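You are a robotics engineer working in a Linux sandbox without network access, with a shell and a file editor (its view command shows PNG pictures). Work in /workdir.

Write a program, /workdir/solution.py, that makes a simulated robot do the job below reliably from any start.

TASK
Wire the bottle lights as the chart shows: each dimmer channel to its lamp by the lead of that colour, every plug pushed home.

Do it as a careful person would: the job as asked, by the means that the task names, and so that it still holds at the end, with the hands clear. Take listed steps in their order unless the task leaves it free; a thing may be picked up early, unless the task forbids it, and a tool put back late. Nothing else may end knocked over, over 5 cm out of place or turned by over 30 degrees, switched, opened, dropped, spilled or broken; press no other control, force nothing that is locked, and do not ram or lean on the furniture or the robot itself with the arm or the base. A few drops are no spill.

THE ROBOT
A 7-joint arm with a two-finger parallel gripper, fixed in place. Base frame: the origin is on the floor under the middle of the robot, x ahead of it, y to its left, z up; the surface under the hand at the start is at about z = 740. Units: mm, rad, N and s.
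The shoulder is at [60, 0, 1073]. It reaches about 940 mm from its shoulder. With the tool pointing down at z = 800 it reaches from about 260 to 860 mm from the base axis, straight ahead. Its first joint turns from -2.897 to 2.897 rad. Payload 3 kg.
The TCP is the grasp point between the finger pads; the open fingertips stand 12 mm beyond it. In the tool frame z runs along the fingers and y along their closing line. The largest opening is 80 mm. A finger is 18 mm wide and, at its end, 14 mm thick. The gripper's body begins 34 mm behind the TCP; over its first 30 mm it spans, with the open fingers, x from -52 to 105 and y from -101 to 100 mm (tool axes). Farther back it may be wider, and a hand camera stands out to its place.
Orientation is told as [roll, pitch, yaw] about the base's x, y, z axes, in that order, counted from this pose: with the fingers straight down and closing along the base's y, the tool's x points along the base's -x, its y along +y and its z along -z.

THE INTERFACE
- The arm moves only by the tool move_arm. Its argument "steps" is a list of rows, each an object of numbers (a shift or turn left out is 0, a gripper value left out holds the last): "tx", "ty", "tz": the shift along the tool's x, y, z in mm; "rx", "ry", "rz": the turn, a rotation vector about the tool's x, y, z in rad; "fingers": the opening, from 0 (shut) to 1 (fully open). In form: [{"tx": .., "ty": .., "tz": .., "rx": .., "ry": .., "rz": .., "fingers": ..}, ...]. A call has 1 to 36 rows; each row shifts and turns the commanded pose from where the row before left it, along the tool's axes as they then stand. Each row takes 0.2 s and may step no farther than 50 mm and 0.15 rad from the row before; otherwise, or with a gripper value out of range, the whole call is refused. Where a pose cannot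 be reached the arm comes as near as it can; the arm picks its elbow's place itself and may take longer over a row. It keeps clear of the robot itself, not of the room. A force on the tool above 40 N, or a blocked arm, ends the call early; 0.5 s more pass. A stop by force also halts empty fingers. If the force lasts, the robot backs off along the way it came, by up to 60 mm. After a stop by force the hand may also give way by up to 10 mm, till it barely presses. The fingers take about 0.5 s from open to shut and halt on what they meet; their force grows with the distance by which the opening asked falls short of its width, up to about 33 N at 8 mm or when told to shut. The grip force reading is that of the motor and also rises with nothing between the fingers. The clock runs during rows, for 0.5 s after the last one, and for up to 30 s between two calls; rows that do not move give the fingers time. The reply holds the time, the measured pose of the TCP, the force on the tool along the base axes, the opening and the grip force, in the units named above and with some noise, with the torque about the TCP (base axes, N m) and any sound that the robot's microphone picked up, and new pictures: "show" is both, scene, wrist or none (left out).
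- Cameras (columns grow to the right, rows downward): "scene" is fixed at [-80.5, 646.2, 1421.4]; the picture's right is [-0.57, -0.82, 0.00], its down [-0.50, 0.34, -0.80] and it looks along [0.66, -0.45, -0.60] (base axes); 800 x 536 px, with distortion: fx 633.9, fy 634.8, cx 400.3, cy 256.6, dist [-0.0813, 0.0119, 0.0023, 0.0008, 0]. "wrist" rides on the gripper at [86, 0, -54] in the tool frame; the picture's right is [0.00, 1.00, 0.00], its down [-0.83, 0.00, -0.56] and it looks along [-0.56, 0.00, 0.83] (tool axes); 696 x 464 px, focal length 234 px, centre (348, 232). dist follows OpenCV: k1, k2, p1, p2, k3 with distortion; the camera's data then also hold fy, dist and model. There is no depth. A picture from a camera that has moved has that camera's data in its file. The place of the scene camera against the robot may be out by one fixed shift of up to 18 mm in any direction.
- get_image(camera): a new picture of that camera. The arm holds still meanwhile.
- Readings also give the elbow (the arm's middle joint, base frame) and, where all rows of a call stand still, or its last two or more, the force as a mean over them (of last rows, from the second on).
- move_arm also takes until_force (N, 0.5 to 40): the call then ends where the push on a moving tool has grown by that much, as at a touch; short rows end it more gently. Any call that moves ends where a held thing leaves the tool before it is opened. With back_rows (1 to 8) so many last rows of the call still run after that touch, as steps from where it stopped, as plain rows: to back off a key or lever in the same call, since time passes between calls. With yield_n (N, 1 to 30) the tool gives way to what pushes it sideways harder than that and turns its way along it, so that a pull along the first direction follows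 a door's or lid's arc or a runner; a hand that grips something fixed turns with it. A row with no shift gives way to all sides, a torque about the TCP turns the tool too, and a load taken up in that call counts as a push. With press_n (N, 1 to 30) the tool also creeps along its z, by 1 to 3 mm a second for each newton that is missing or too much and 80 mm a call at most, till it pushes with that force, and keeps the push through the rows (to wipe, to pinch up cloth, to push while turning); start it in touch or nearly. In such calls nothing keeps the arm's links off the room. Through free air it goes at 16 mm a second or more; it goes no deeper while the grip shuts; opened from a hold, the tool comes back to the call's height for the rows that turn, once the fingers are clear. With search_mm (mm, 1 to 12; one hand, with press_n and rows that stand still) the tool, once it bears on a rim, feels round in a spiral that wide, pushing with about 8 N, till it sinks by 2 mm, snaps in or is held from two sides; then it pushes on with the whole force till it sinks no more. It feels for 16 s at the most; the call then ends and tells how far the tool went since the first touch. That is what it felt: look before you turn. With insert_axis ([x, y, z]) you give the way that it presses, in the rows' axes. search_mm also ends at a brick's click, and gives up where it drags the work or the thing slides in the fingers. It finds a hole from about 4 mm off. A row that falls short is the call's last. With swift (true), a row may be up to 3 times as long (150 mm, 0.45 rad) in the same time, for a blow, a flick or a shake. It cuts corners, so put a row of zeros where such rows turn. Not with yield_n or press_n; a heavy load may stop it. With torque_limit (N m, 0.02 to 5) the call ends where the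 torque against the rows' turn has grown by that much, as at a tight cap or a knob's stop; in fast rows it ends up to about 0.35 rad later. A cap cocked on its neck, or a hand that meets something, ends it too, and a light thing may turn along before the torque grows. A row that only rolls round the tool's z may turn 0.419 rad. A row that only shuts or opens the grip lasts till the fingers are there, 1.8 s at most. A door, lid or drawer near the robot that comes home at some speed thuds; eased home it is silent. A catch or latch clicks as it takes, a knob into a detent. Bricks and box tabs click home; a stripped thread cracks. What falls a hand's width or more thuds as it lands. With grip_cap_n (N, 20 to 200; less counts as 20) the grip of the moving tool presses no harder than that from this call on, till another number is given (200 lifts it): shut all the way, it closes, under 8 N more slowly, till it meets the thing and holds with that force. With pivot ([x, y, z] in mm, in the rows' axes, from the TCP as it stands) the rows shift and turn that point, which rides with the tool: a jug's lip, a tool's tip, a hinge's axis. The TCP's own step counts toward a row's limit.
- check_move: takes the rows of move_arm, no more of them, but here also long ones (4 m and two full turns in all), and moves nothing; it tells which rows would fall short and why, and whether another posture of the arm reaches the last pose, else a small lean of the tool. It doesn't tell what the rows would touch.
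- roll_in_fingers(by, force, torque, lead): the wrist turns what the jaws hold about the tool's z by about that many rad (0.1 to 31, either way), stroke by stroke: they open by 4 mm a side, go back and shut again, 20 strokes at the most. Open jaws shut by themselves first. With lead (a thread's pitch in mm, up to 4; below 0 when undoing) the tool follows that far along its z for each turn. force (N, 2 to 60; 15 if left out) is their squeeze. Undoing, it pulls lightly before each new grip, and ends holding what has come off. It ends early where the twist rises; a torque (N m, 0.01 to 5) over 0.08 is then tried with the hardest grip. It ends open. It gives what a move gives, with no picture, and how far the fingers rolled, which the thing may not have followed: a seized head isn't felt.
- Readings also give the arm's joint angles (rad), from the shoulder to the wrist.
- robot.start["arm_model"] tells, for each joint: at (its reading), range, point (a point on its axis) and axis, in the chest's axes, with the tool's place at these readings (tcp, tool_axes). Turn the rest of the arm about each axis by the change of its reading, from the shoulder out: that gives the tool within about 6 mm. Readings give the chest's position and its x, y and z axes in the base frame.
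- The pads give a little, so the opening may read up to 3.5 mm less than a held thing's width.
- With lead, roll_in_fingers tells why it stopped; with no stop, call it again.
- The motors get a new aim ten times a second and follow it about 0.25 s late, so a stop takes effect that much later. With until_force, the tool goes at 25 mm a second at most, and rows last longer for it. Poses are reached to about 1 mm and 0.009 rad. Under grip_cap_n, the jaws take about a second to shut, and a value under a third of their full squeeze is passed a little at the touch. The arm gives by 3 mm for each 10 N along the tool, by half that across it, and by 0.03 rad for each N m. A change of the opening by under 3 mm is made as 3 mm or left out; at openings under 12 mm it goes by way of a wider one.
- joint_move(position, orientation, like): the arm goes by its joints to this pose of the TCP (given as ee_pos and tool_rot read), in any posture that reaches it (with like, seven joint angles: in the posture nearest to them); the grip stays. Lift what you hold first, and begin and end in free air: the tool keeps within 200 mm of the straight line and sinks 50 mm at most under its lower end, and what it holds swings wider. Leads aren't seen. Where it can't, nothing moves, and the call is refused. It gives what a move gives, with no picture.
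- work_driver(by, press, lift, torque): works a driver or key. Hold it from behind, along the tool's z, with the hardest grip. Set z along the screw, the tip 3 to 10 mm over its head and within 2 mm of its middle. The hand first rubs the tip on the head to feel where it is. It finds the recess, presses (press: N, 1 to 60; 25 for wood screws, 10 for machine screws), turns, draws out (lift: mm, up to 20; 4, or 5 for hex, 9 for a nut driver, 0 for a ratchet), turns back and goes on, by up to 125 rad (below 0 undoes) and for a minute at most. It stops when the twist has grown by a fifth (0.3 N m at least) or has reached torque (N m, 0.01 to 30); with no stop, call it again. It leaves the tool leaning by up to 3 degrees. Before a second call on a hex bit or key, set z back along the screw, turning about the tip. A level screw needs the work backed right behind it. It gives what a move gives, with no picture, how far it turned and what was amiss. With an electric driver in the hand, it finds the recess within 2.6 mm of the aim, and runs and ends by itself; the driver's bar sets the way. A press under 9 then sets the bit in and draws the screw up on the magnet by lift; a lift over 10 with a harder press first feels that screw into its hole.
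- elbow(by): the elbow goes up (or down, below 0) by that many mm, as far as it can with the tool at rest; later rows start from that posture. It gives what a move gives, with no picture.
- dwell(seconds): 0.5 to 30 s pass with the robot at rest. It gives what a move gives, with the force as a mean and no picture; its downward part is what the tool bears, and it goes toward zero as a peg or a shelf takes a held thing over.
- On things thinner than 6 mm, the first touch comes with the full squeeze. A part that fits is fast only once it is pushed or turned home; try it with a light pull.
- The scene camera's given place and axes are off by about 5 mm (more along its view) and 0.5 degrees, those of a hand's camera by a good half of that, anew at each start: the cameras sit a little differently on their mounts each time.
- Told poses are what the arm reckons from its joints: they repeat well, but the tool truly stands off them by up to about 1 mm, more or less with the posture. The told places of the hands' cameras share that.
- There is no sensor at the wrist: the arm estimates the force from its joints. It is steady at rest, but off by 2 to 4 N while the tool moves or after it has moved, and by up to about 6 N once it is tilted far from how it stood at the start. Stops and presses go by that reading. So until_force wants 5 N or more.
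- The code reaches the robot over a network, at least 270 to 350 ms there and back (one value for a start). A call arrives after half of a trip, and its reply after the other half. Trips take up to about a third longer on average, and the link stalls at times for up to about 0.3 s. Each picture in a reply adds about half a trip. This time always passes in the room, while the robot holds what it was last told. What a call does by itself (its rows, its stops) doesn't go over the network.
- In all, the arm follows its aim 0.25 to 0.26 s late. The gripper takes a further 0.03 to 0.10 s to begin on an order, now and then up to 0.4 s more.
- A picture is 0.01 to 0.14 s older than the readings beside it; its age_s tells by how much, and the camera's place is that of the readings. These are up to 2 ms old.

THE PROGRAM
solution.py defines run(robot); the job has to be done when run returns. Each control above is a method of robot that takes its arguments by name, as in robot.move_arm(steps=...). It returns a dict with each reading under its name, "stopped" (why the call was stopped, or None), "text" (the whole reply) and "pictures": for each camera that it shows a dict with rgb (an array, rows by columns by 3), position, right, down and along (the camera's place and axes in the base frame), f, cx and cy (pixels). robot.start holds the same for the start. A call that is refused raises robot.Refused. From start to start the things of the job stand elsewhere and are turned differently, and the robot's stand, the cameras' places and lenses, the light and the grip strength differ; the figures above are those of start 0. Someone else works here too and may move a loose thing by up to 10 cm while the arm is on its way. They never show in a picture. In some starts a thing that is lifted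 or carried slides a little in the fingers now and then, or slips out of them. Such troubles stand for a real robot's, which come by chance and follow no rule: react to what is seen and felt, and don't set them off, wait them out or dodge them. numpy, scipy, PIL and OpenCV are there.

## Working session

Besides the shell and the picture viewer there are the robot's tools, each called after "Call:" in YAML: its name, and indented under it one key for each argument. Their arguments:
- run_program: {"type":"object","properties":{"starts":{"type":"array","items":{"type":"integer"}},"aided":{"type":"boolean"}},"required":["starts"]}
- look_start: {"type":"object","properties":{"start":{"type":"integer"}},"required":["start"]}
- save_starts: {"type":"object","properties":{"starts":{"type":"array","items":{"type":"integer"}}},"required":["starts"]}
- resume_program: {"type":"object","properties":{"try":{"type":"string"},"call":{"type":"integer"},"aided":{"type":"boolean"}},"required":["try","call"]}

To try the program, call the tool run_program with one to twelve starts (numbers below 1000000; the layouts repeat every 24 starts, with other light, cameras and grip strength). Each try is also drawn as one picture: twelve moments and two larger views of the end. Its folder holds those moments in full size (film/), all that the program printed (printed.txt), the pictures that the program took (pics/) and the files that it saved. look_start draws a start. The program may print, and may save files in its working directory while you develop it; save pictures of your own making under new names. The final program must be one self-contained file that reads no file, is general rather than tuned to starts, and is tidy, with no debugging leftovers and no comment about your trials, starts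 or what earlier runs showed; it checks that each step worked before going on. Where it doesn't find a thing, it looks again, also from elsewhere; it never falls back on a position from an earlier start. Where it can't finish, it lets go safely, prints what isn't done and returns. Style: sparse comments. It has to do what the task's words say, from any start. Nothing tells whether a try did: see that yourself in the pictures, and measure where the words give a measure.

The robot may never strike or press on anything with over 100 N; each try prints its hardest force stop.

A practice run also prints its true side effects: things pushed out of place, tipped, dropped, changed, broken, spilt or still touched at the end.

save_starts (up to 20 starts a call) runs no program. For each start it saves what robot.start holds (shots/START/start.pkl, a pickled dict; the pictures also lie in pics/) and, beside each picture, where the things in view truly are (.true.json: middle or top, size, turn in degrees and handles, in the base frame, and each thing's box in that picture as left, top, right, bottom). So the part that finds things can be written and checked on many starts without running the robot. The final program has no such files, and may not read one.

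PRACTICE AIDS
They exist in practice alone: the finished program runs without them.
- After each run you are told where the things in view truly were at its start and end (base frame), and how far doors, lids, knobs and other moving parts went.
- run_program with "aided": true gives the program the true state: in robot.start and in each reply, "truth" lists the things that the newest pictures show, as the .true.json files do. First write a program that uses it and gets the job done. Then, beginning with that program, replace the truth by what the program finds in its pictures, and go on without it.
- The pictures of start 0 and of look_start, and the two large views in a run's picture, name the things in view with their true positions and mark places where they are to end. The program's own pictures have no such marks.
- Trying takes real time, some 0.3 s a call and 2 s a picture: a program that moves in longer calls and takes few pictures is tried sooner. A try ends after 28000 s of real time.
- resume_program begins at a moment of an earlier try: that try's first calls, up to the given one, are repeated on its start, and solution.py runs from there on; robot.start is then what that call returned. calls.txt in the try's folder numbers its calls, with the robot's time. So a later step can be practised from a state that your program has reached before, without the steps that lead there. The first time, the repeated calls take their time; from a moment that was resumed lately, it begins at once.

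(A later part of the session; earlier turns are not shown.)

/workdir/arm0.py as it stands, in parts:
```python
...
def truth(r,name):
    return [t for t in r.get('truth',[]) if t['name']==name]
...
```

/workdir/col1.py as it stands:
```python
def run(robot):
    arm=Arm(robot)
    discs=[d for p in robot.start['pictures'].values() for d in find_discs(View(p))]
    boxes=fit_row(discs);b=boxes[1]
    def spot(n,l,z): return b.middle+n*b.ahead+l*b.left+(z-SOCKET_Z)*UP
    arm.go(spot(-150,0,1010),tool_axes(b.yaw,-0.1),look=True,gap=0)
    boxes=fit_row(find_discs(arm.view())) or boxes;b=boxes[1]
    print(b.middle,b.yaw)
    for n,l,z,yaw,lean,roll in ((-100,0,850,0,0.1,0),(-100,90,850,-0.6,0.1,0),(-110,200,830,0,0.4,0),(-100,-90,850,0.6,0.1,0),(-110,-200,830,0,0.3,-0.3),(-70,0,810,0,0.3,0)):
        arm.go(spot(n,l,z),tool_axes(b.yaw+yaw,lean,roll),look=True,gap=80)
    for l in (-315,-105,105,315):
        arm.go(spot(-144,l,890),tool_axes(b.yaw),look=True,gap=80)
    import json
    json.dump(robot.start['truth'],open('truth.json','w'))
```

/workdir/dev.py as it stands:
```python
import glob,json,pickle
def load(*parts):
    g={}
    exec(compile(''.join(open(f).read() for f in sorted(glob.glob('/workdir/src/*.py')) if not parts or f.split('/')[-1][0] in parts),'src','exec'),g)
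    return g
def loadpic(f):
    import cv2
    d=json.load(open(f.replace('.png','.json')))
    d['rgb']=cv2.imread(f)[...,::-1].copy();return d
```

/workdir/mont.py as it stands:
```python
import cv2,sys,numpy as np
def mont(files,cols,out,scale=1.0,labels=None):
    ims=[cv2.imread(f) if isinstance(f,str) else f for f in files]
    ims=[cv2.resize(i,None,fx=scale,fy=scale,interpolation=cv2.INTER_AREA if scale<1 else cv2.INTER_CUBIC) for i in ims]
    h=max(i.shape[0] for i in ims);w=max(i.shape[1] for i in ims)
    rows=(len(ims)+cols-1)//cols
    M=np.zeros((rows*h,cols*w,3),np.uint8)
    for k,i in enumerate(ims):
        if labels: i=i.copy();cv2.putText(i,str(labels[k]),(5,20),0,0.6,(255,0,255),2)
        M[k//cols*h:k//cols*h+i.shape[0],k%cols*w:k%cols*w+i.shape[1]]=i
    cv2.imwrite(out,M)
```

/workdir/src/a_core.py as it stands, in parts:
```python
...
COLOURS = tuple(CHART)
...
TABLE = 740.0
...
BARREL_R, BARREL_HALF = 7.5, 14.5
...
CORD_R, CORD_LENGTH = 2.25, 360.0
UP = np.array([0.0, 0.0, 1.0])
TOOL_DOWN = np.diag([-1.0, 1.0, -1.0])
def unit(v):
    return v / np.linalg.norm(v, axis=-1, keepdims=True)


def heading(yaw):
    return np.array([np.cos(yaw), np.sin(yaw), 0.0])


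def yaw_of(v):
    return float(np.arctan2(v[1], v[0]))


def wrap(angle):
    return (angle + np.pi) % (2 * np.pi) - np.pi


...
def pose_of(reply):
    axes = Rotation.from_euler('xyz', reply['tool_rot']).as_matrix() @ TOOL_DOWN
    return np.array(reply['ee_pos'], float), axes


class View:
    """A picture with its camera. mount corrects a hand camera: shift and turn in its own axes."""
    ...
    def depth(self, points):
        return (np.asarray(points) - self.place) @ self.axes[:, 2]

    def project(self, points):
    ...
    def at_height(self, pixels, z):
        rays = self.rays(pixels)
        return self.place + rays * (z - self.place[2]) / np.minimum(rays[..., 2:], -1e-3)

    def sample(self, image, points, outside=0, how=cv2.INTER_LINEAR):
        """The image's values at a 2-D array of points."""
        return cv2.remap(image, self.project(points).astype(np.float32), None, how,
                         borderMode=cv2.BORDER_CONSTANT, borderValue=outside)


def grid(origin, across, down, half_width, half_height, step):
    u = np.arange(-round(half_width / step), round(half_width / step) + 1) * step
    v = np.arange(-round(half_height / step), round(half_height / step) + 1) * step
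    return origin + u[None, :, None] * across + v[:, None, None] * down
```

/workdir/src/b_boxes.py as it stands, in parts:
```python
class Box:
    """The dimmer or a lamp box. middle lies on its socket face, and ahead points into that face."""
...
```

View /workdir/tmp/m.png

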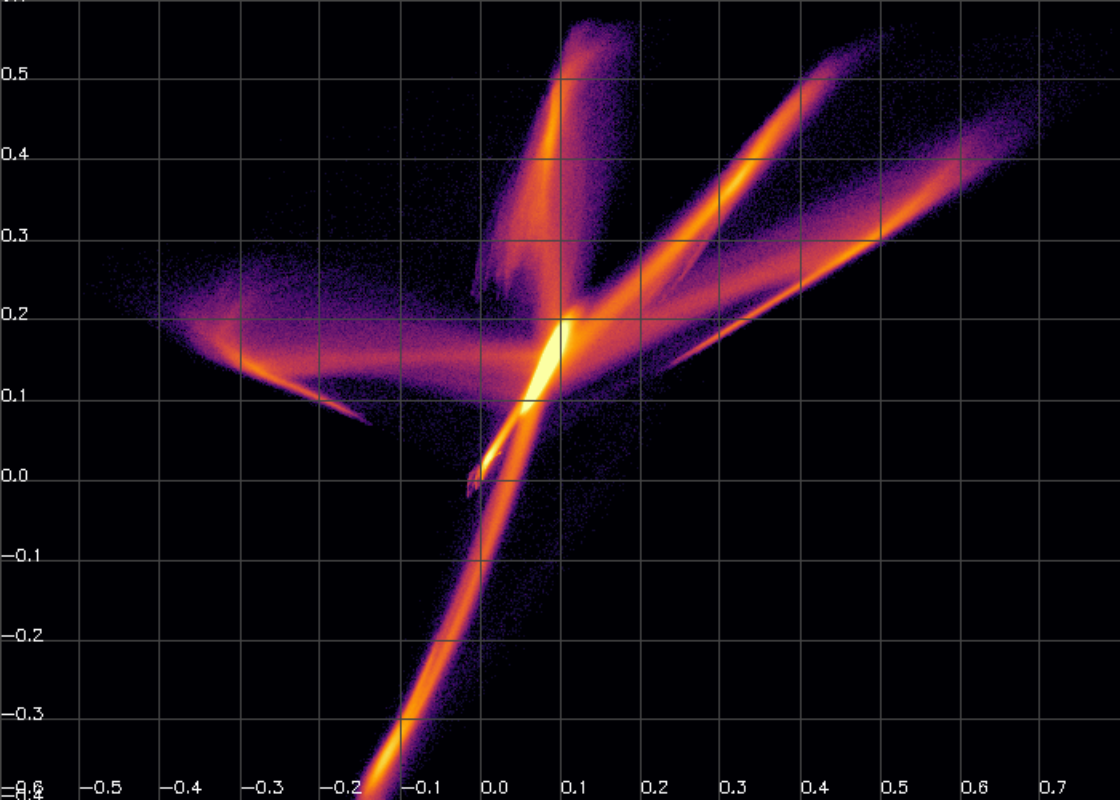

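```bash
cd /workdir; cat > src/c_leads.py <<'E'


def white_balance(view, box):
    """Gains that give the wood in front of the box its usual hue."""
    wood = view.sample(view.rgb, grid(box.middle - 150 * box.ahead - 36 * UP, box.left, box.ahead, 400, 110, 4))
    wood = np.median(wood[wood.any(-1)], axis=0)
    return (np.array([1.25, 1.0, 0.75]) * wood[1] / wood).astype(np.float32)


def label_colours(rgb, gains):
    """For each pixel, the number of the lead colour that it shows, or -1."""
    r, g, b = cv2.split(cv2.GaussianBlur(rgb.astype(np.float32), (0, 0), 0.6) * gains)
    total = r + g + b + 1
    warm, yellow = (r - g) / total, (r + g - 2 * b) / total / np.sqrt(3)
    reddish = (warm > 0.2) & (r > 75)
    rules = {'red': reddish & (yellow < 0.9 * warm),
             'orange': reddish & (yellow < 0.15 + warm),
             'yellow': (yellow - 0.9 * warm > 0.19) & (warm > -0.05) & (g > 60),
             'green': (warm < -0.09) & (yellow > 0.04) & (g > 35),
             'blue': (yellow < -0.11) & (b > 55),
             'white': (np.abs(yellow - 0.015) < 0.06) & (np.abs(warm) < 0.045) & (g > 105)}
    return np.select(list(rules.values()), [COLOURS.index(name) for name in rules], -1).astype(np.int8)


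class HandView(View):
    """A hand camera picture, sorted into lead colours above the row where the fingers begin."""

    def __init__(self, reply, mount, gains, in_hand=False):
        super().__init__(reply['pictures']['wrist'], mount)
        place, axes = pose_of(reply)
        self.labels = label_colours(self.rgb, gains)
        self.last_row = len(self.rgb) if in_hand else int(self.project(place + axes @ [9, 0, 12])[1]) - 6
        self.labels[self.last_row:] = -1
        self.edges = {}

    def label_at(self, points):
        """The colour number in front of each point: -1 for none and -2 where it is out of view."""
        u, v = np.moveaxis(np.rint(self.project(points)).astype(int), -1, 0)
        seen = (u > 1) & (u < self.rgb.shape[1] - 2) & (v > 1) & (v < self.last_row - 2) & (self.depth(points) > 20)
        return np.where(seen, self.labels[v * seen, u * seen], -2)

    def edge(self, colour):
        """The distance in pixels to the edge of a colour's area, below zero inside it."""
        if colour not in self.edges:
            mask = (self.labels == COLOURS.index(colour)).astype(np.uint8)
            outside, inside = (cv2.distanceTransform(m, cv2.DIST_L2, 5) for m in (1 - mask, mask))
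            self.edges[colour] = cv2.GaussianBlur(np.where(mask, 0.5 - inside, np.minimum(outside, 99) - 0.5),
                                                  (0, 0), 0.7)
        return self.edges[colour]

    def off_edge(self, colour, points):
        """The same in mm, at points in the room."""
        pixels = np.moveaxis(self.project(points)[..., ::-1], -1, 0)
        off = ndimage.map_coordinates(self.edge(colour), pixels, order=1, mode='nearest')
        return off * np.linalg.norm(points - self.place, axis=-1) / self.focal[0]


def lead_at(views, points):
    """The colour number that all views agree on at each point: -1 for none, -2 where no view shows it."""
    labels = np.array([view.label_at(points) for view in views])
    highest = labels.max(0)
    return np.where(((labels == highest) | (labels == -2)).all(0), highest, -1)


class Plug:
    """The middle of a barrel, the way its pin points and how much of its outline was seen (0 to 1)."""

    def __init__(self, colour, middle, axis, match=0.0):
        self.colour, self.middle, self.axis, self.match = colour, middle, axis, match
        self.yaw = yaw_of(axis)


def outline(eye, middles, axes):
    """Points on the outlines of plugs as seen from eye, and points a little inside them."""
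    middles, axes = middles[:, None], axes[:, None]
    sight = middles - eye
    side = unit(np.cross(axes, sight))
    far = np.cross(side, axes)
    along = np.array([-30, -22, -18, -11, -5.5, 0, 5.5, 11] * 2)[:, None]
    radius = np.array([CORD_R, 3.4, 3.9] + [BARREL_R] * 5)
    parts = [(along, np.concatenate([radius, -radius])[:, None] * side)]
    for end, angles in ((1, np.linspace(0.35, np.pi - 0.35, 9)), (-1, np.array([0.4, 0.6, 0.8, 2.34, 2.54, 2.74]))):
        facing = np.sign(-end * (sight * axes).sum(-1, keepdims=True) - BARREL_HALF)
        rim = np.cos(angles)[:, None] * side + np.sin(angles)[:, None] * far * facing
        parts.append((np.full((len(angles), 1), end * BARREL_HALF), BARREL_R * rim))
    points = np.concatenate([middles + along * axes + out for along, out in parts], 1)
    return points, points + 2 * unit(middles - points)


def outline_misses(views, colour, middles, axes):
    """How far the outlines lie off the colour's edge, and which points are neither covered nor out of view."""
    misses, clear = [], []
    for view in views:
        points, inner = outline(view.place, middles, axes)
        misses.append(view.off_edge(colour, points))
        clear.append(np.isin(view.label_at(inner), (-1, COLOURS.index(colour))))
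    return np.concatenate(misses, 1), np.concatenate(clear, 1)


def fit_plug(views, guess, slack, starts=((0, 0, 0, 0, 0),)):
    """Fits a plug's outline. slack and starts: mm along, to the left and up, then yaw and pitch from the guess."""
    left = unit(np.cross(UP, guess.axis))
    frame, slack = np.array([guess.axis, left, np.cross(guess.axis, left)]), np.array(slack, float)
    steps = np.array([0.3, 0.3, 0.3, 0.02, 0.02])

    def poses(x):
        way = np.stack([np.cos(x[:, 3]) * np.cos(x[:, 4]), np.sin(x[:, 3]) * np.cos(x[:, 4]), np.sin(x[:, 4])], 1)
        return guess.middle + x[:, :3] @ frame, way @ frame

    starts = np.array(starts, float)
    misses, clear = outline_misses(views, guess.colour, *poses(starts))
    best = Plug(guess.colour, guess.middle, guess.axis)
    for x in starts[np.argsort((np.minimum(np.abs(misses), 4) * clear).sum(1) / (clear.sum(1) + 1))[:3]]:
        for scale in np.geomspace(3, 0.7, 12):
            misses, clear = outline_misses(views, guess.colour, *poses(x + np.vstack([np.zeros(5), np.diag(steps)])))
            slopes = (misses[1:] - misses[0]) / steps[:, None]
            weights = clear[0] / (1 + (misses[0] / scale) ** 2)
            x = x - np.linalg.solve((slopes * weights) @ slopes.T + np.diag(slack ** -2 + 0.02 * steps ** -2),
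                                    slopes @ (weights * misses[0]) + x / slack ** 2)
        match = (np.exp(-(misses[0] / 1.5) ** 2) * clear[0]).sum() / max(clear[0].sum(), 22)
        if match > best.match:
            best = Plug(guess.colour, *(value[0] for value in poses(x[None])), match)
    return best


def find_plugs(views, colour, boxes):
    """The plugs of a colour that lie on the table, best match first."""
    spots = []
    for view in views:
        edge = view.edge(colour)
        v, u = np.nonzero((edge < -2) & (edge == ndimage.minimum_filter(edge, 9)))
        points = view.at_height(np.stack([u, v], -1), TABLE + BARREL_R)
        radii = -edge[v, u] * view.depth(points) / view.focal[0]
        spots += [(abs(radius - BARREL_R), point) for radius, point in zip(radii, points)
                  if 4.5 < radius < 14 and in_front(boxes, point)]
    starts = [(a * np.cos(yaw), a * np.sin(yaw), 0, yaw, 0) for a in (-6, 0, 6) for yaw in np.arange(-12, 12) * 0.262]
    plugs, tried = [], []
    for _, point in sorted(spots, key=lambda spot: spot[0]):
        if len(tried) < 12 and all(np.linalg.norm(point - other) > 12 for other in tried):
            tried.append(point)
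            plug = fit_plug(views, Plug(colour, point, heading(0)), (30, 30, 2, 30, 0.15), starts)
            plugs += [plug] * bool(plug.match > 0.6)
    plugs.sort(key=lambda plug: -plug.match)
    return [plug for k, plug in enumerate(plugs)
            if all(np.linalg.norm(plug.middle - other.middle) > 13 for other in plugs[:k])][:2]


def in_front(boxes, point):
    """Whether a point lies on the robot's side of the boxes, where the leads can be."""
    for box in boxes:
        offset = point - box.middle
        if abs(offset @ box.left) < box.width / 2 + 25 and offset @ box.ahead > -5:
            return False
    offset = point - boxes[1].middle
    return abs(offset @ boxes[1].left) < 620 and -420 < offset @ boxes[1].ahead < 120
E
cat > t7.py <<'E'
from dev import *
from mont import mont
import time,sys
globals().update(load('a','b','c'))
np.set_printoptions(suppress=True,linewidth=200,precision=1)
cal=pickle.load(open('tmp/cal.pkl','rb'))
def fake(f):
    p=loadpic(f);C=np.array([p['right'],p['down'],p['along']]).T
    T=np.array([[0,1,0],[-.8267,0,-.5626],[-.5626,0,.8267]]).T
    A=Rotation.from_matrix(C@T.T).as_matrix()
    return {'pictures':{'wrist':p},'ee_pos':np.array(p['position'])-A@[86,0,-54],'tool_rot':Rotation.from_matrix(A@TOOL_DOWN).as_euler('xyz')}
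PAL=np.array([[0,0,255],[0,255,255],[255,80,0],[255,255,255],[0,200,0],[0,128,255],[0,0,0]],np.uint8)
if __name__=='__main__':
  ims=[]
  for d in sorted(glob.glob('runs/009_*')):
    m,bs=cal[d];boxes=[Box(i,*b) for i,b in enumerate(bs)];b=boxes[1]
    F=sorted(glob.glob(d+'/pics/*wrist.png'))
    gains=white_balance(View(loadpic(F[1]),m),b)
    t=time.time()
    V=[HandView(fake(f),m,gains) for f in [F[1]]+F[8:12]]
    T=json.load(open(d+'/truth.json'));T=T['things'] if isinstance(T,dict) else T
    s=''
    for c in COLOURS:
      for VV in (V[:1],V[1:]):
        P=find_plugs(VV,c,boxes)
        s+='\n  %s %d'%(c,len(P)) if len(VV)==1 else '   |  %d'%len(P)
        for p in P:
            tt=[t_ for t_ in T if t_['name']==c+' plug' and np.linalg.norm(p.middle-t_['centre'])<15]
            s+=' m%.2f'%p.match
            if tt: 
                e=p.middle-tt[0]['centre'];s+=' %s %+.0f'%(np.array([e@p.axis,e@heading(p.yaw+1.57),e[2]]),(np.degrees(p.yaw)-tt[0]['yaw'])%180-90)
            if abs(wrap(p.yaw-b.yaw))>1: s+=' FLIP'
    print(d,round(time.time()-t,1),s if len(ims)<4 else [l for l in s.split('\n') if l.count('m0.')<4 or 'FLIP' in l or 'm0.6' in l])
    ims.append(PAL[V[0].labels][:300]);ims.append(PAL[V[3].labels][:300])
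  mont(ims[:12],2,'tmp/m.png')
E
python t7.py
```

```text
runs/009_start0 1.2 
  red 2 m0.88 [0.2 0.5 0. ] +3 m0.85 [ 0.3 -0.   0.2] +4   |  2 m0.84 [0.1 0.  0.1] +0 m0.82 [0.1 0.7 0.2] +1
  yellow 2 m0.88 [-0.8  0.9  0.4] +1 m0.79 [ 0.1  0.9 -0.5] -2   |  2 m0.83 [-0.3  0.5  0.3] -0 m0.80 [0.  1.2 0.6] -0
  blue 2 m0.86 [ 1.6  0.3 -0.3] +8 m0.85 [ 0.2  1.4 -0.2] +3   |  2 m0.73 [-0.1  0.1  0.7] +1 m0.72 [-0.4  1.3  0.9] +0
  white 2 m0.83 [ 2.3 -1.  -0. ] -2 m0.79 [ 1.8 -1.5 -0.3] +4   |  2 m0.76 [0.9 0.  0.8] -1 m0.76 [1.3 0.3 0.6] -2
  green 2 m0.74 [ 1.7  1.4 -0.5] +13 m0.71 [ 1.8  1.7 -0.5] +16   |  2 m0.71 [-1.1  0.6  1.2] +1 m0.68 [0.4 0.9 0.3] +2
  orange 2 m0.85 m0.81   |  2 m0.78 m0.76
runs/009_start11 1.2 
  red 2 m0.83 [-0.2  0.8 -0.4] +3 m0.82 [-1.   1.2  0.2] -10   |  2 m0.84 [-0.9  1.   0.7] -1 m0.80 [-0.2  0.8  0.6] -0
  yellow 2 m0.86 [0.6 0.6 0.2] +2 m0.80 [0.4 1.4 0.6] +2   |  2 m0.86 [0.3 1.  0.4] +0 m0.79 [0.4 0.3 0.7] +0
  blue 2 m0.89 [ 0.3  1.5 -0.2] +2 m0.88 [ 0.5  1.6 -0. ] +4   |  2 m0.74 [0.2 1.1 0.8] +0 m0.71 [-0.6  1.2  1.2] -0
  white 2 m0.70 [ 0.9 -2.6 -1.5] -2 m0.68 [-0.7  0.3  0.2] -36 FLIP   |  2 m0.74 [0.8 0.7 1.3] +0 m0.71 [1.6 0.4 0.8] -1
  green 2 m0.74 [ 1.9 -1.3 -0.5] -20 FLIP m0.71 [ 2.  -1.1 -0.5] -16 FLIP   |  2 m0.80 [-1.1  0.6  0.7] +0 m0.75 [-0.7  0.5  0.6] +2
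  orange 1 m0.88   |  2 m0.78 m0.76
runs/009_start14 1.2 ['', '  blue 2 m0.84 [-0.   0.9 -0.3] +5 m0.84 [-0.2  0.9 -0.3] +1   |  2 m0.71 [-0.6  0.4  0.3] -1 m0.65 [-0.8  0.6  0.4] -1', '  white 2 m0.79 [-0.2 -1.8 -0.4] -6 m0.64 [-0.2 -4.3 -1.5] -7   |  2 m0.79 [0.3 1.  0.8] -2 m0.75 [-0.   0.7  0.6] -2', '  green 2 m0.69 [ 0.8  1.5 -0.4] +13 m0.65 [ 1.3  2.3 -0.7] +16   |  2 m0.71 [-0.8  0.8  0.2] +1 m0.68 [-1.2  1.4  0.5] +3']
runs/009_start15 1.4 ['', '  blue 2 m0.90 [ 0.4  0.1 -0.2] +6 m0.88 [ 0.5 -0.7 -0.2] +1   |  2 m0.74 [-1.2 -0.4  1. ] +0 m0.67 [-0.2 -0.9  0.9] +0', '  white 2 m0.76 [-0.8  2.6 -0.2] -35 FLIP m0.75 [-1.2  2.5 -0.3] -30 FLIP   |  2 m0.79 [ 0.3 -1.2  0.9] -1 m0.72 [ 0.  -0.9  0.4] -0']
runs/009_start17 1.2 ['', '  yellow 2 m0.85 [ 0.4 -0.7 -0. ] -3 m0.64 [-1.  -1.2  1.8] -2   |  2 m0.82 [ 0.3 -0.2  0.1] -1 m0.81 [ 0.4 -0.8  0.1] -0', '  blue 2 m0.90 [ 2.2 -0.2 -0.1] -1 m0.86 [ 1.3 -0.3 -0.2] +2   |  2 m0.67 [ 0.5 -0.6  0.3] -0 m0.62 [ 0.6 -0.4  0.6] +0', '  white 2 m0.78 [ 0.1 -2.1 -0.2] +10 m0.74 [1.6 2.1 0.2] +18 FLIP   |  2 m0.71 [ 1.9 -1.2  0.8] +0 m0.68 [ 0.3 -2.   0.7] +1']
runs/009_start19 1.0 ['', '  blue 2 m0.87 [ 0.8  0.  -0.3] +2 m0.84 [ 0.6 -0.  -0.2] +6   |  2 m0.70 [-0.4 -0.2  0.4] +1 m0.69 [-1.   0.1  0.9] +0', '  white 2 m0.76 [ 1.6 -0.8 -0.2] -9 m0.74 [ 2.5 -0.8 -0.3] -12   |  2 m0.81 [-0.8  0.3  0.9] -0 m0.69 [0.3 0.6 0.8] -2', '  orange 0   |  2 m0.76 m0.72']
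runs/009_start20 1.3 ['', '  blue 2 m0.91 [ 0.9 -0.1 -0.3] +7 m0.89 [ 1.3  0.2 -0.2] +3   |  2 m0.74 [-0.5 -0.9  0.6] +1 m0.66 [-0.8 -0.   1. ] +1', '  white 2 m0.80 [ 1.8 -0.9 -0.2] -5 m0.76 [ 3.5 -1.5 -0.6] -11   |  2 m0.81 [ 0.2 -0.3  0.4] -0 m0.69 [ 1.1 -0.9  0.2] -1', '  orange 0   |  2 m0.81 m0.78']
runs/009_start21 1.3 ['', '  blue 2 m0.88 [ 0.3 -0.7  0.2] +0 m0.87 [ 0.9 -1.1 -0.1] +3   |  2 m0.70 [-0.5 -0.8  0.5] -0 m0.65 [-1.2 -0.4  0.6] -1', '  green 2 m0.81 [ 0.9  0.8 -0.6] +13 m0.76 [ 1.4 -0.3 -0.5] +19   |  2 m0.76 [-1.2  0.1  0.4] -0 m0.69 [-0.2 -0.5  0.4] +1', '  orange 0   |  2 m0.74 m0.68']
runs/009_start22 1.1 ['', '  blue 2 m0.90 [0.6 1.2 0. ] +1 m0.88 [ 1.1  1.4 -0.1] +5   |  2 m0.75 [-0.2  2.   0.4] +1 m0.66 [-0.2  1.8  0.3] +1', '  green 2 m0.74 [ 0.7  2.2 -0.7] +15 m0.69 [ 0.9  1.  -0.4] +12   |  2 m0.75 [-0.1  1.2  0.3] +1 m0.71 [-0.5  2.3  0.1] +3']
runs/009_start3 1.1 ['', '  blue 2 m0.85 [-0.5 -0.3 -0.2] +12 m0.81 [-0.6 -0.  -0.3] +5   |  2 m0.71 [-0.6 -0.9  0.6] +0 m0.69 [-0.6 -0.5  0.6] +0', '  white 2 m0.78 [-0.5  2.2  0.1] -31 FLIP m0.73 [-0.  -2.8 -0.4] -7   |  2 m0.80 [-0.1 -1.4  1.1] -1 m0.73 [ 0.1 -1.   1. ] -0', '  green 2 m0.78 [-0.6  0.3 -0.5] +8 m0.71 [ 0.6  0.8 -1.1] +15   |  2 m0.75 [-1.7 -0.8  0.1] +0 m0.69 [-1.3 -1.2  0.3] +2', '  orange 0   |  2 m0.74 m0.67']
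runs/009_start4 1.4 ['', '  blue 2 m0.91 [ 0.3  1.2 -0.2] +2 m0.89 [ 0.5  0.8 -0.4] +4   |  2 m0.72 [-0.3  0.3  0.5] +0 m0.65 [-0.3  0.9  1. ] +0', '  white 2 m0.74 [-1.   0.1  0. ] -29 FLIP m0.64 [-1.2  0.7  0.5] -32 FLIP   |  2 m0.74 [0.4 1.  1.1] -1 m0.66 [ 0.8 -0.2  0.5] -1']
runs/009_start6 1.3 ['', '  blue 2 m0.90 [-0.3  0.5 -0.2] +3 m0.87 [ 0.2  0.5 -0.1] -0   |  2 m0.72 [-1.   0.4  0.7] -1 m0.63 [-0.3  0.6  0.7] -0', '  white 2 m0.78 [ 1.9 -0.6 -0.5] -10 m0.65 [ 1.5 -0.6  0.1] -13   |  2 m0.81 [-0.6  0.5  1. ] -1 m0.71 [0.2 0.3 1. ] -2', '  green 2 m0.70 [-0.1 -0.6  0.1] +30 FLIP m0.68 [-0.7 -0.6  0.2] +35 FLIP   |  2 m0.89 [1.8 0.4 1. ] +2 m0.82 [-1.1  0.2  0.7] +1']
```

View /workdir/tmp/m.png

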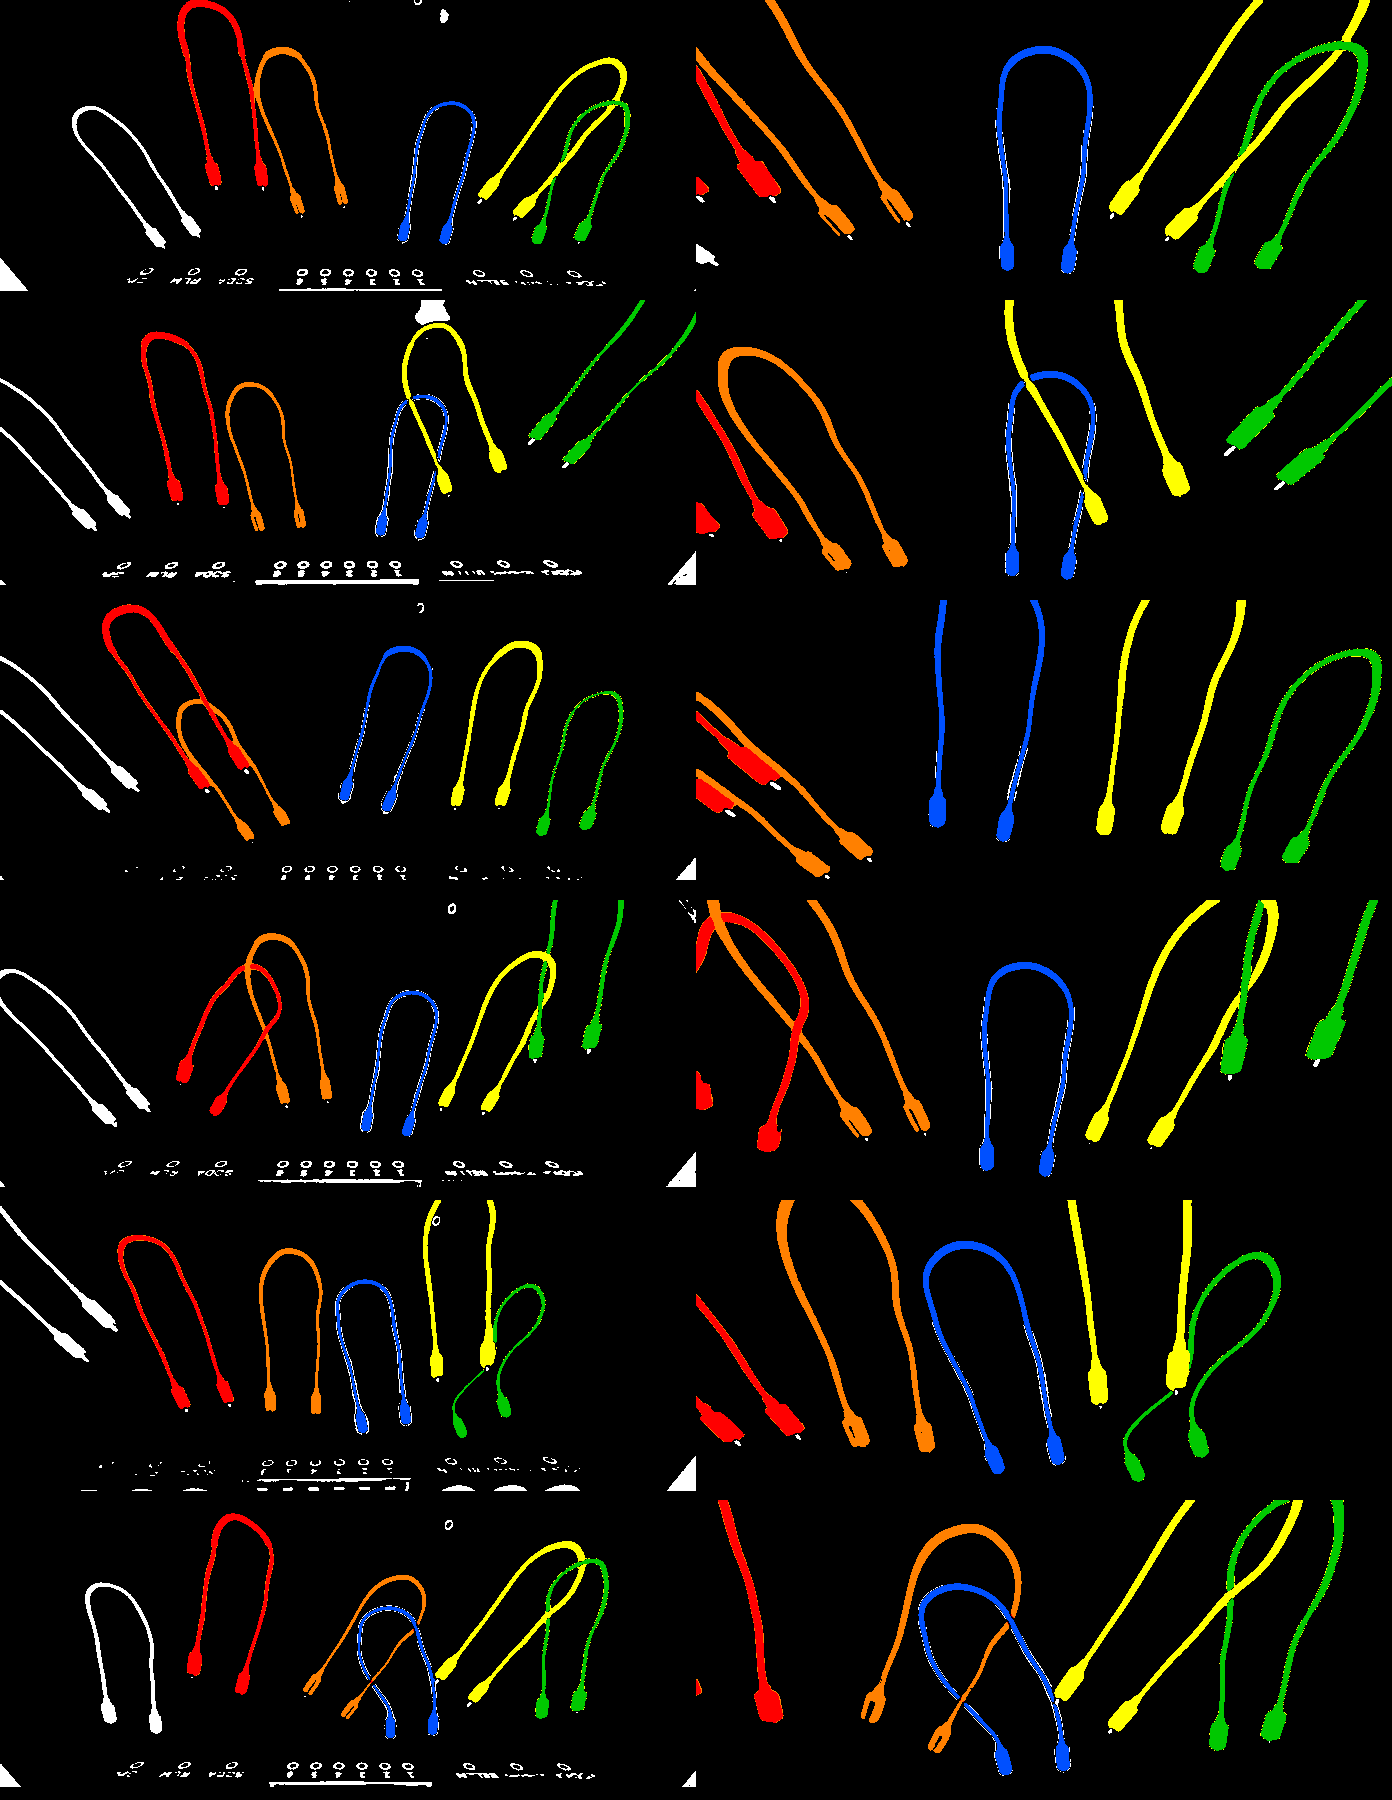

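```bash
cd /workdir; cat > t8.py <<'E'
from t7 import *
import collections
R=collections.defaultdict(list);HL=[]
for d in sorted(glob.glob('runs/009_*')):
    m,bs=cal[d];boxes=[Box(i,*b) for i,b in enumerate(bs)];b=boxes[1]
    F=sorted(glob.glob(d+'/pics/*wrist.png'))
    gains=white_balance(View(loadpic(F[1]),m),b)
    V=[HandView(fake(f),m,gains) for f in F[2:12]]
    for c in COLOURS:
        for p in find_plugs(V[6:],c,boxes):
            p=fit_plug(V,p,(5,5,3,.3,.2))
            for v in V:
                if np.linalg.norm(v.place-p.middle)<230:
                    e,ok=outline_misses([v],c,p.middle[None],p.axis[None]);R[c].append(np.where(ok[0],e[0],np.nan))
                    if c=='orange' and v.label_at(p.middle)==-1:
                        u,w=v.project(p.middle).round().astype(int);HL.append(v.rgb[w,u]*gains)
for c in R:
    e=np.nanmedian(R[c],0);print(c,len(R[c]),'flank',(e[:8]+e[8:16])/2,'front',e[16:25],'rear',e[25:])
HL=np.array(HL);print(HL[::max(1,len(HL)//15)].round())
E
python t8.py
```

```text
red 82 flank [ 0.1  0.2  0.1 -0.  -0.1 -0.1 -0.1 -0. ] front [ 0.5  0.4  0.2 -0.   0.3  0.2  0.3  0.4  0.6] rear [1.8 1.7 1.2 1.2 1.9 1.9]
yellow 79 flank [ 0.   0.  -0.  -0.1 -0.2 -0.2 -0.2 -0.1] front [0.6 0.4 0.4 0.3 0.6 0.1 0.2 0.4 0.6] rear [1.6 1.5 1.1 0.9 1.3 1.3]
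blue 88 flank [0.2 0.4 0.2 0.3 0.2 0.2 0.2 0.2] front [ 0.6  0.6  0.5  0.2 -0.1  0.2  0.4  0.5  0.5] rear [1.9 1.9 1.5 1.3 1.8 1.9]
white 37 flank [0.3 0.2 0.  0.4 0.6 0.4 0.4 0.4] front [ 0.9  0.7  0.4  0.2 -0.4  0.1  0.6  0.7  0.8] rear [1.6 1.4 1.1 0.9 1.2 1.3]
green 35 flank [ 0.4  0.2 -0.8  0.4  0.3  0.3  0.3  0.3] front [ 0.6  0.4  0.1 -0.  -0.4 -0.1  0.2  0.2  0.4] rear [1.7 1.8 1.4 1.3 1.6 1.5]
orange 96 flank [ 0.1  0.1 -0.1 -0.1 -0.2 -0.2 -0.1 -0.1] front [0.4 0.4 0.4 0.1 0.1 0.1 0.2 0.4 0.3] rear [1.5 1.4 0.9 0.8 1.4 1.5]
[[245. 156. 110.]
 [237. 143.  97.]]
```

```bash
cd /workdir; python - <<'E'
import re
s=open('src/c_leads.py').read()
s=s.replace("""    reddish = (warm > 0.2) & (r > 75)
""","""    reddish = (warm > np.interp(r, (195, 225), (0.2, 0.135))) & (r > 75)
""")
s=s.replace("""             'white': (np.abs(yellow - 0.015) < 0.06) & (np.abs(warm) < 0.045) & (g > 105)}
""","""             'white': ndimage.binary_opening((np.abs(yellow - 0.015) < 0.06) & (np.abs(warm) < 0.045) & (g > 105),
                                             np.ones((2, 2)))}
""")
s=s.replace("along = np.array([-30, -22, -18, -11, -5.5, 0, 5.5, 11] * 2)[:, None]","along = np.array([-30, -22, -18, -10, -5, 0, 5, 10] * 2)[:, None]")
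s=s.replace("radius = np.array([CORD_R, 3.4, 3.9] + [BARREL_R] * 5)","radius = np.array([CORD_R, 3.2, 3.8] + [BARREL_R] * 5)")
open('src/c_leads.py','w').write(s)
E
for h in 13.0 12.5; do sed -i "s/^BARREL_R, BARREL_HALF = .*/BARREL_R, BARREL_HALF = 7.5, $h/" src/a_core.py; echo $h; python t8.py; done
python - <<'E'
from mont import *
import glob
f=sorted(glob.glob('runs/009_start3/pics/*wrist.png'))
a=cv2.imread(f[7])
mont([a[150:280,430:620],a[170:300,130:320]],2,'tmp/m.png',4)
E
```

```text
13.0
red 82 flank [ 0.1 -0.3 -0.1 -0.  -0.1 -0.1 -0.   0. ] front [ 0.3  0.  -0.3 -0.5 -0.2 -0.4 -0.2 -0.   0.2] rear [-0.2 -0.5 -0.7 -0.6 -0.5 -0.2]
yellow 80 flank [ 0.  -0.3 -0.3 -0.2 -0.2 -0.2 -0.1 -0. ] front [ 0.2 -0.1 -0.2 -0.4 -0.2 -0.7 -0.5 -0.1  0.1] rear [-0.1 -0.4 -0.7 -0.7 -0.6 -0.2]
blue 88 flank [ 0.3  0.  -0.2  0.3  0.2  0.2  0.2  0.2] front [ 0.4  0.3  0.3 -0.1 -0.4 -0.1  0.2  0.3  0.4] rear [ 0.3  0.2 -0.  -0.1  0.1  0.3]
white 37 flank [ 0.2 -0.  -0.1  0.5  0.6  0.5  0.4  0.4] front [ 0.6  0.3 -0.1 -0.5 -1.3 -0.3 -0.   0.2  0.4] rear [ 0.  -0.1 -0.2 -0.5 -0.2  0.2]
green 35 flank [ 0.3 -0.  -0.6  0.3  0.3  0.3  0.3  0.4] front [ 0.4  0.2  0.1 -0.2 -0.5 -0.1  0.1  0.3  0.4] rear [ 0.6  0.4  0.2 -0.   0.1  0.2]
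orange 96 flank [ 0.1 -0.3 -0.4 -0.2 -0.2 -0.2 -0.2 -0.1] front [ 0.1 -0.  -0.3 -0.4 -0.4 -0.4 -0.3 -0.1  0. ] rear [-0.1 -0.2 -0.5 -0.6 -0.4 -0.1]
[]
12.5
red 82 flank [ 0.1 -0.3 -0.2 -0.  -0.1 -0.1 -0.   0. ] front [ 0.3  0.  -0.4 -0.5 -0.2 -0.5 -0.3 -0.1  0.2] rear [-0.6 -1.1 -1.7 -1.6 -1.2 -0.7]
yellow 80 flank [ 0.  -0.4 -0.4 -0.2 -0.2 -0.2 -0.2 -0.1] front [ 0.2 -0.  -0.3 -0.5 -0.2 -0.7 -0.6 -0.1  0.2] rear [-0.7 -1.2 -1.7 -1.5 -1.2 -0.7]
blue 88 flank [ 0.3  0.  -0.2  0.3  0.2  0.2  0.3  0.3] front [ 0.4  0.2  0.  -0.3 -0.6 -0.3 -0.   0.1  0.4] rear [ 0.  -0.2 -0.5 -0.5 -0.3  0. ]
white 37 flank [ 0.2 -0.1 -0.2  0.6  0.6  0.5  0.5  0.6] front [ 0.5  0.3 -0.  -0.5 -1.4 -0.3  0.1  0.4  0.6] rear [ 0.2 -0.5 -0.7 -1.3 -0.7 -0.1]
green 35 flank [ 0.3  0.  -0.5  0.4  0.3  0.3  0.3  0.4] front [ 0.5  0.2 -0.  -0.3 -0.6 -0.3  0.   0.2  0.3] rear [ 0.3  0.  -0.3 -0.4 -0.2  0. ]
orange 96 flank [ 0.1 -0.4 -0.5 -0.2 -0.2 -0.2 -0.1 -0.1] front [ 0.1 -0.1 -0.3 -0.5 -0.4 -0.5 -0.4 -0.2 -0. ] rear [-0.5 -0.8 -1.2 -1.4 -1.  -0.6]
[]
```

View /workdir/tmp/m.png

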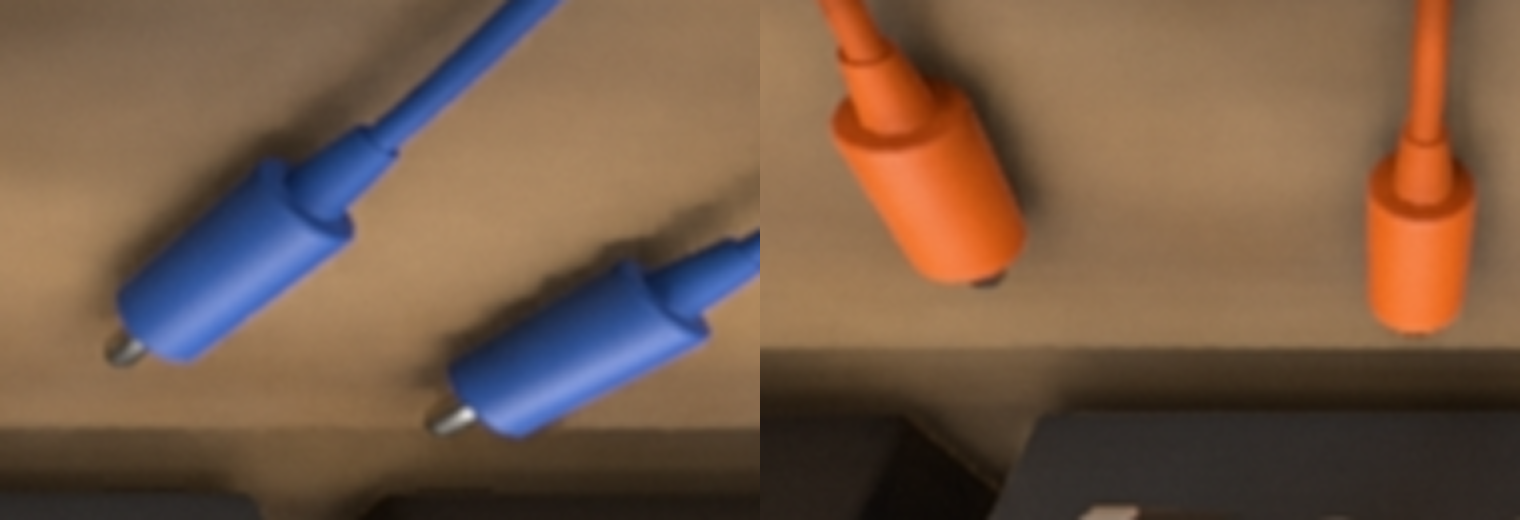

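```bash
cd /workdir; sed -i "s/^BARREL_R, BARREL_HALF = .*/BARREL_R, BARREL_HALF = 7.5, 13.5/; s/^SLEEVE, PIN = .*/SLEEVE, PIN = 12.0, 9.0/" src/a_core.py
python - <<'E'
s=open('src/c_leads.py').read()
s=s.replace("radius = np.array([CORD_R, 3.2, 3.8] + [BARREL_R] * 5)","radius = np.array([CORD_R, 3.4, 4.0] + [BARREL_R] * 5)")
s=s.replace("""    for end, angles in ((1, np.linspace(0.35, np.pi - 0.35, 9)), (-1, np.array([0.4, 0.6, 0.8, 2.34, 2.54, 2.74]))):
""","""    for end, rim_r, angles in ((1, BARREL_R - 0.5, np.linspace(0.35, np.pi - 0.35, 9)),
                               (-1, BARREL_R, np.array([0.4, 0.6, 0.8, 2.34, 2.54, 2.74]))):
""").replace("end * BARREL_HALF), BARREL_R * rim))","end * BARREL_HALF), rim_r * rim))")
open('src/c_leads.py','w').write(s)
E
python t8.py; python t7.py | tail -22 | cut -c1-260
cat > t9.py <<'E'
from t7 import *
m,bs=cal['runs/009_start0'];b=Box(1,*bs[1])
gains=white_balance(View(loadpic('runs/009_start0/pics/001_wrist.png'),m),b)
ims=[]
for f,c in [('runs/006_start0/pics/%03d_wrist.png'%k,'blue') for k in (8,24,30,43,46)]+[('runs/007_start0/pics/%03d_wrist.png'%k,'yellow') for k in (11,19,31,34)]:
    r=fake(f);v=HandView(r,m,gains,True);p,A=pose_of(r)
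    a=A@[-np.cos(.25),0,np.sin(.25)]
    g=Plug(c,p+3*a-8*(A@[-np.sin(.25),0,-np.cos(.25)]),a)
    q=fit_plug([v],g,(2,0.5,3,.03,.15))
    d=q.middle-g.middle
    print(f[-25:],round(q.match,2),np.array([d@a,d@A[:,1],d[2]]),np.degrees(np.arcsin(q.axis[2]-a[2])).round(1),'tip z',(q.middle+22.5*q.axis)[2].round(1))
    im=cv2.resize(v.rgb[260:370,290:410,::-1],None,fx=4,fy=4,interpolation=cv2.INTER_CUBIC)
    for u in v.project(outline(v.place,q.middle[None],q.axis[None])[0][0]): cv2.circle(im,tuple(((u-[290,260]+.5)*4).astype(int).tolist()),2,(0,0,255),-1)
    ims.append(im)
mont(ims,3,'tmp/m.png')
E
python t9.py
```

```text
red 82 flank [ 0.1 -0.   0.1 -0.1 -0.1 -0.  -0.   0. ] front [ 0.1  0.1 -0.1 -0.3  0.1 -0.2 -0.1 -0.   0. ] rear [ 0.1 -0.1 -0.3 -0.2 -0.   0.1]
yellow 80 flank [ 0.  -0.1 -0.1 -0.2 -0.2 -0.2 -0.2 -0.1] front [-0.  -0.1 -0.  -0.2  0.3 -0.3 -0.3 -0.1 -0. ] rear [ 0.2 -0.1 -0.4 -0.3 -0.2 -0. ]
blue 88 flank [ 0.3  0.2 -0.   0.3  0.2  0.2  0.2  0.2] front [ 0.2  0.3  0.4  0.  -0.2  0.   0.3  0.3  0.2] rear [0.5 0.4 0.2 0.2 0.3 0.5]
white 37 flank [0.2 0.1 0.1 0.5 0.6 0.4 0.4 0.4] front [ 0.3  0.2  0.1 -0.2 -1.1 -0.1  0.1  0.3  0.2] rear [ 0.2  0.1 -0.  -0.1  0.   0.3]
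green 35 flank [ 0.3  0.1 -0.7  0.3  0.3  0.3  0.3  0.4] front [ 0.2  0.2  0.2 -0.1 -0.3 -0.1  0.1  0.2  0.1] rear [0.8 0.5 0.3 0.1 0.4 0.4]
orange 96 flank [ 0.1 -0.1 -0.2 -0.2 -0.2 -0.2 -0.2 -0.1] front [-0.1 -0.  -0.1 -0.3 -0.  -0.3 -0.2 -0.1 -0.2] rear [ 0.1  0.1 -0.2 -0.3 -0.1  0.1]
[]
  yellow 2 m0.92 [0.  0.6 0.9] +3 m0.82 [0.2 0.2 0.3] +4   |  2 m0.87 [0.5 1.2 0.7] -0 m0.87 [0.6 0.5 0.4] -0
  blue 2 m0.92 [ 2.2  0.4 -0.2] +4 m0.91 [1.3 1.3 0. ] +2   |  2 m0.88 [1.4 0.1 0.7] +1 m0.86 [1.  1.3 0.8] +0
  white 2 m0.89 [ 1.9 -0.1  1. ] -7 m0.85 [ 2.  -0.7  0.2] -9   |  2 m0.82 [1.7 0.1 1.2] -0 m0.82 [1.9 0.5 1. ] -1
  green 2 m0.83 [ 2.2  1.3 -0.3] +9 m0.79 [ 2.1  1.7 -0.5] +11   |  2 m0.85 [0.3 0.6 1.3] +1 m0.84 [1.  0.8 0.5] +1
  orange 2 m0.97 m0.96   |  2 m0.92 m0.91
runs/009_start11 1.1 
  red 2 m0.93 [0.3 1.2 0.5] -2 m0.93 [-0.2  1.4  0.2] -5   |  2 m0.95 [0.4 1.1 0.8] -1 m0.94 [1.  0.8 0.7] -1
  yellow 2 m0.91 [1.1 0.5 0.4] +0 m0.85 [0.6 1.  1.4] -1   |  2 m0.91 [1.2 1.  0.7] +0 m0.85 [1.3 0.2 1. ] -1
  blue 2 m0.94 [0.9 1.4 0.1] +1 m0.93 [1.2 1.5 0.2] +1   |  2 m0.88 [1.4 1.  0.8] -0 m0.81 [0.8 1.1 1. ] -0
  white 2 m0.78 [ 1.1 -0.6 -0. ] -15 m0.76 [ 1.6 -1.4 -0.5] -18   |  2 m0.82 [1.1 0.9 1.6] +0 m0.78 [1.4 0.8 1.3] +0
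  green 2 m0.86 [-0.4  1.9 -0.7] +5 m0.84 [-0.4  1.8 -0.4] +5   |  2 m0.94 [0.1 0.5 0.7] +0 m0.91 [0.3 0.3 0.9] +1
  orange 2 m0.95 m0.90   |  2 m0.90 m0.87
runs/009_start14 1.1 ['', '  white 2 m0.87 [ 0.2 -0.1  1.3] +7 m0.69 [-0.9 -2.5 -0. ] +7   |  2 m0.79 [0.2 1.4 1.4] +1 m0.76 [0.1 1.4 1.6] +1']
runs/009_start15 1.2 ['']
runs/009_start17 1.0 ['', '  yellow 2 m0.92 [ 0.8 -0.9  0.5] -0 m0.66 [ 0.1 -1.2  1.5] -2   |  2 m0.92 [ 1.2 -0.9  0.2] -0 m0.90 [ 0.5 -0.2  0.2] -1']
runs/009_start19 1.0 ['']
runs/009_start20 1.3 ['']
runs/009_start21 1.2 ['']
runs/009_start22 1.1 ['']
runs/009_start3 1.0 ['']
runs/009_start4 1.2 ['', '  white 2 m0.82 [ 1.3 -0.8 -0.4] -12 m0.65 [ 1.8 -3.4 -1. ] -2   |  2 m0.84 [1.1 1.1 1.5] -0 m0.74 [1.3 0.  1.1] -0']
runs/009_start6 1.0 ['', '  white 2 m0.80 [ 1.8 -0.4  0. ] -5 m0.68 [ 2.  -0.9 -0.1] -6   |  2 m0.91 [0.5 0.6 1.2] -1 m0.83 [0.7 0.5 1.4] -1']
start0/pics/008_wrist.png 0.91 [0.  0.2 0.6] 3.9 tip z 782.0
start0/pics/024_wrist.png 0.9 [-0.7  0.1  0.2] 3.2 tip z 777.5
start0/pics/030_wrist.png 0.88 [-0.7  0.8 -1.2] 3.5 tip z 777.7
start0/pics/043_wrist.png 0.91 [-0.2  0.2  0.1] 3.2 tip z 782.2
start0/pics/046_wrist.png 0.91 [-1.7  0.2  0.5] 12.3 tip z 776.9
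start0/pics/011_wrist.png 0.89 [ 0.1  0.2 -0.7] 1.9 tip z 1197.5
start0/pics/019_wrist.png 0.92 [-0.1  0.2 -0.5] 5.0 tip z 777.9
start0/pics/031_wrist.png 0.93 [-0.4  0.2 -0.4] 5.0 tip z 777.4
start0/pics/034_wrist.png 0.93 [-0.1  0.2  0. ] 5.1 tip z 777.6
```

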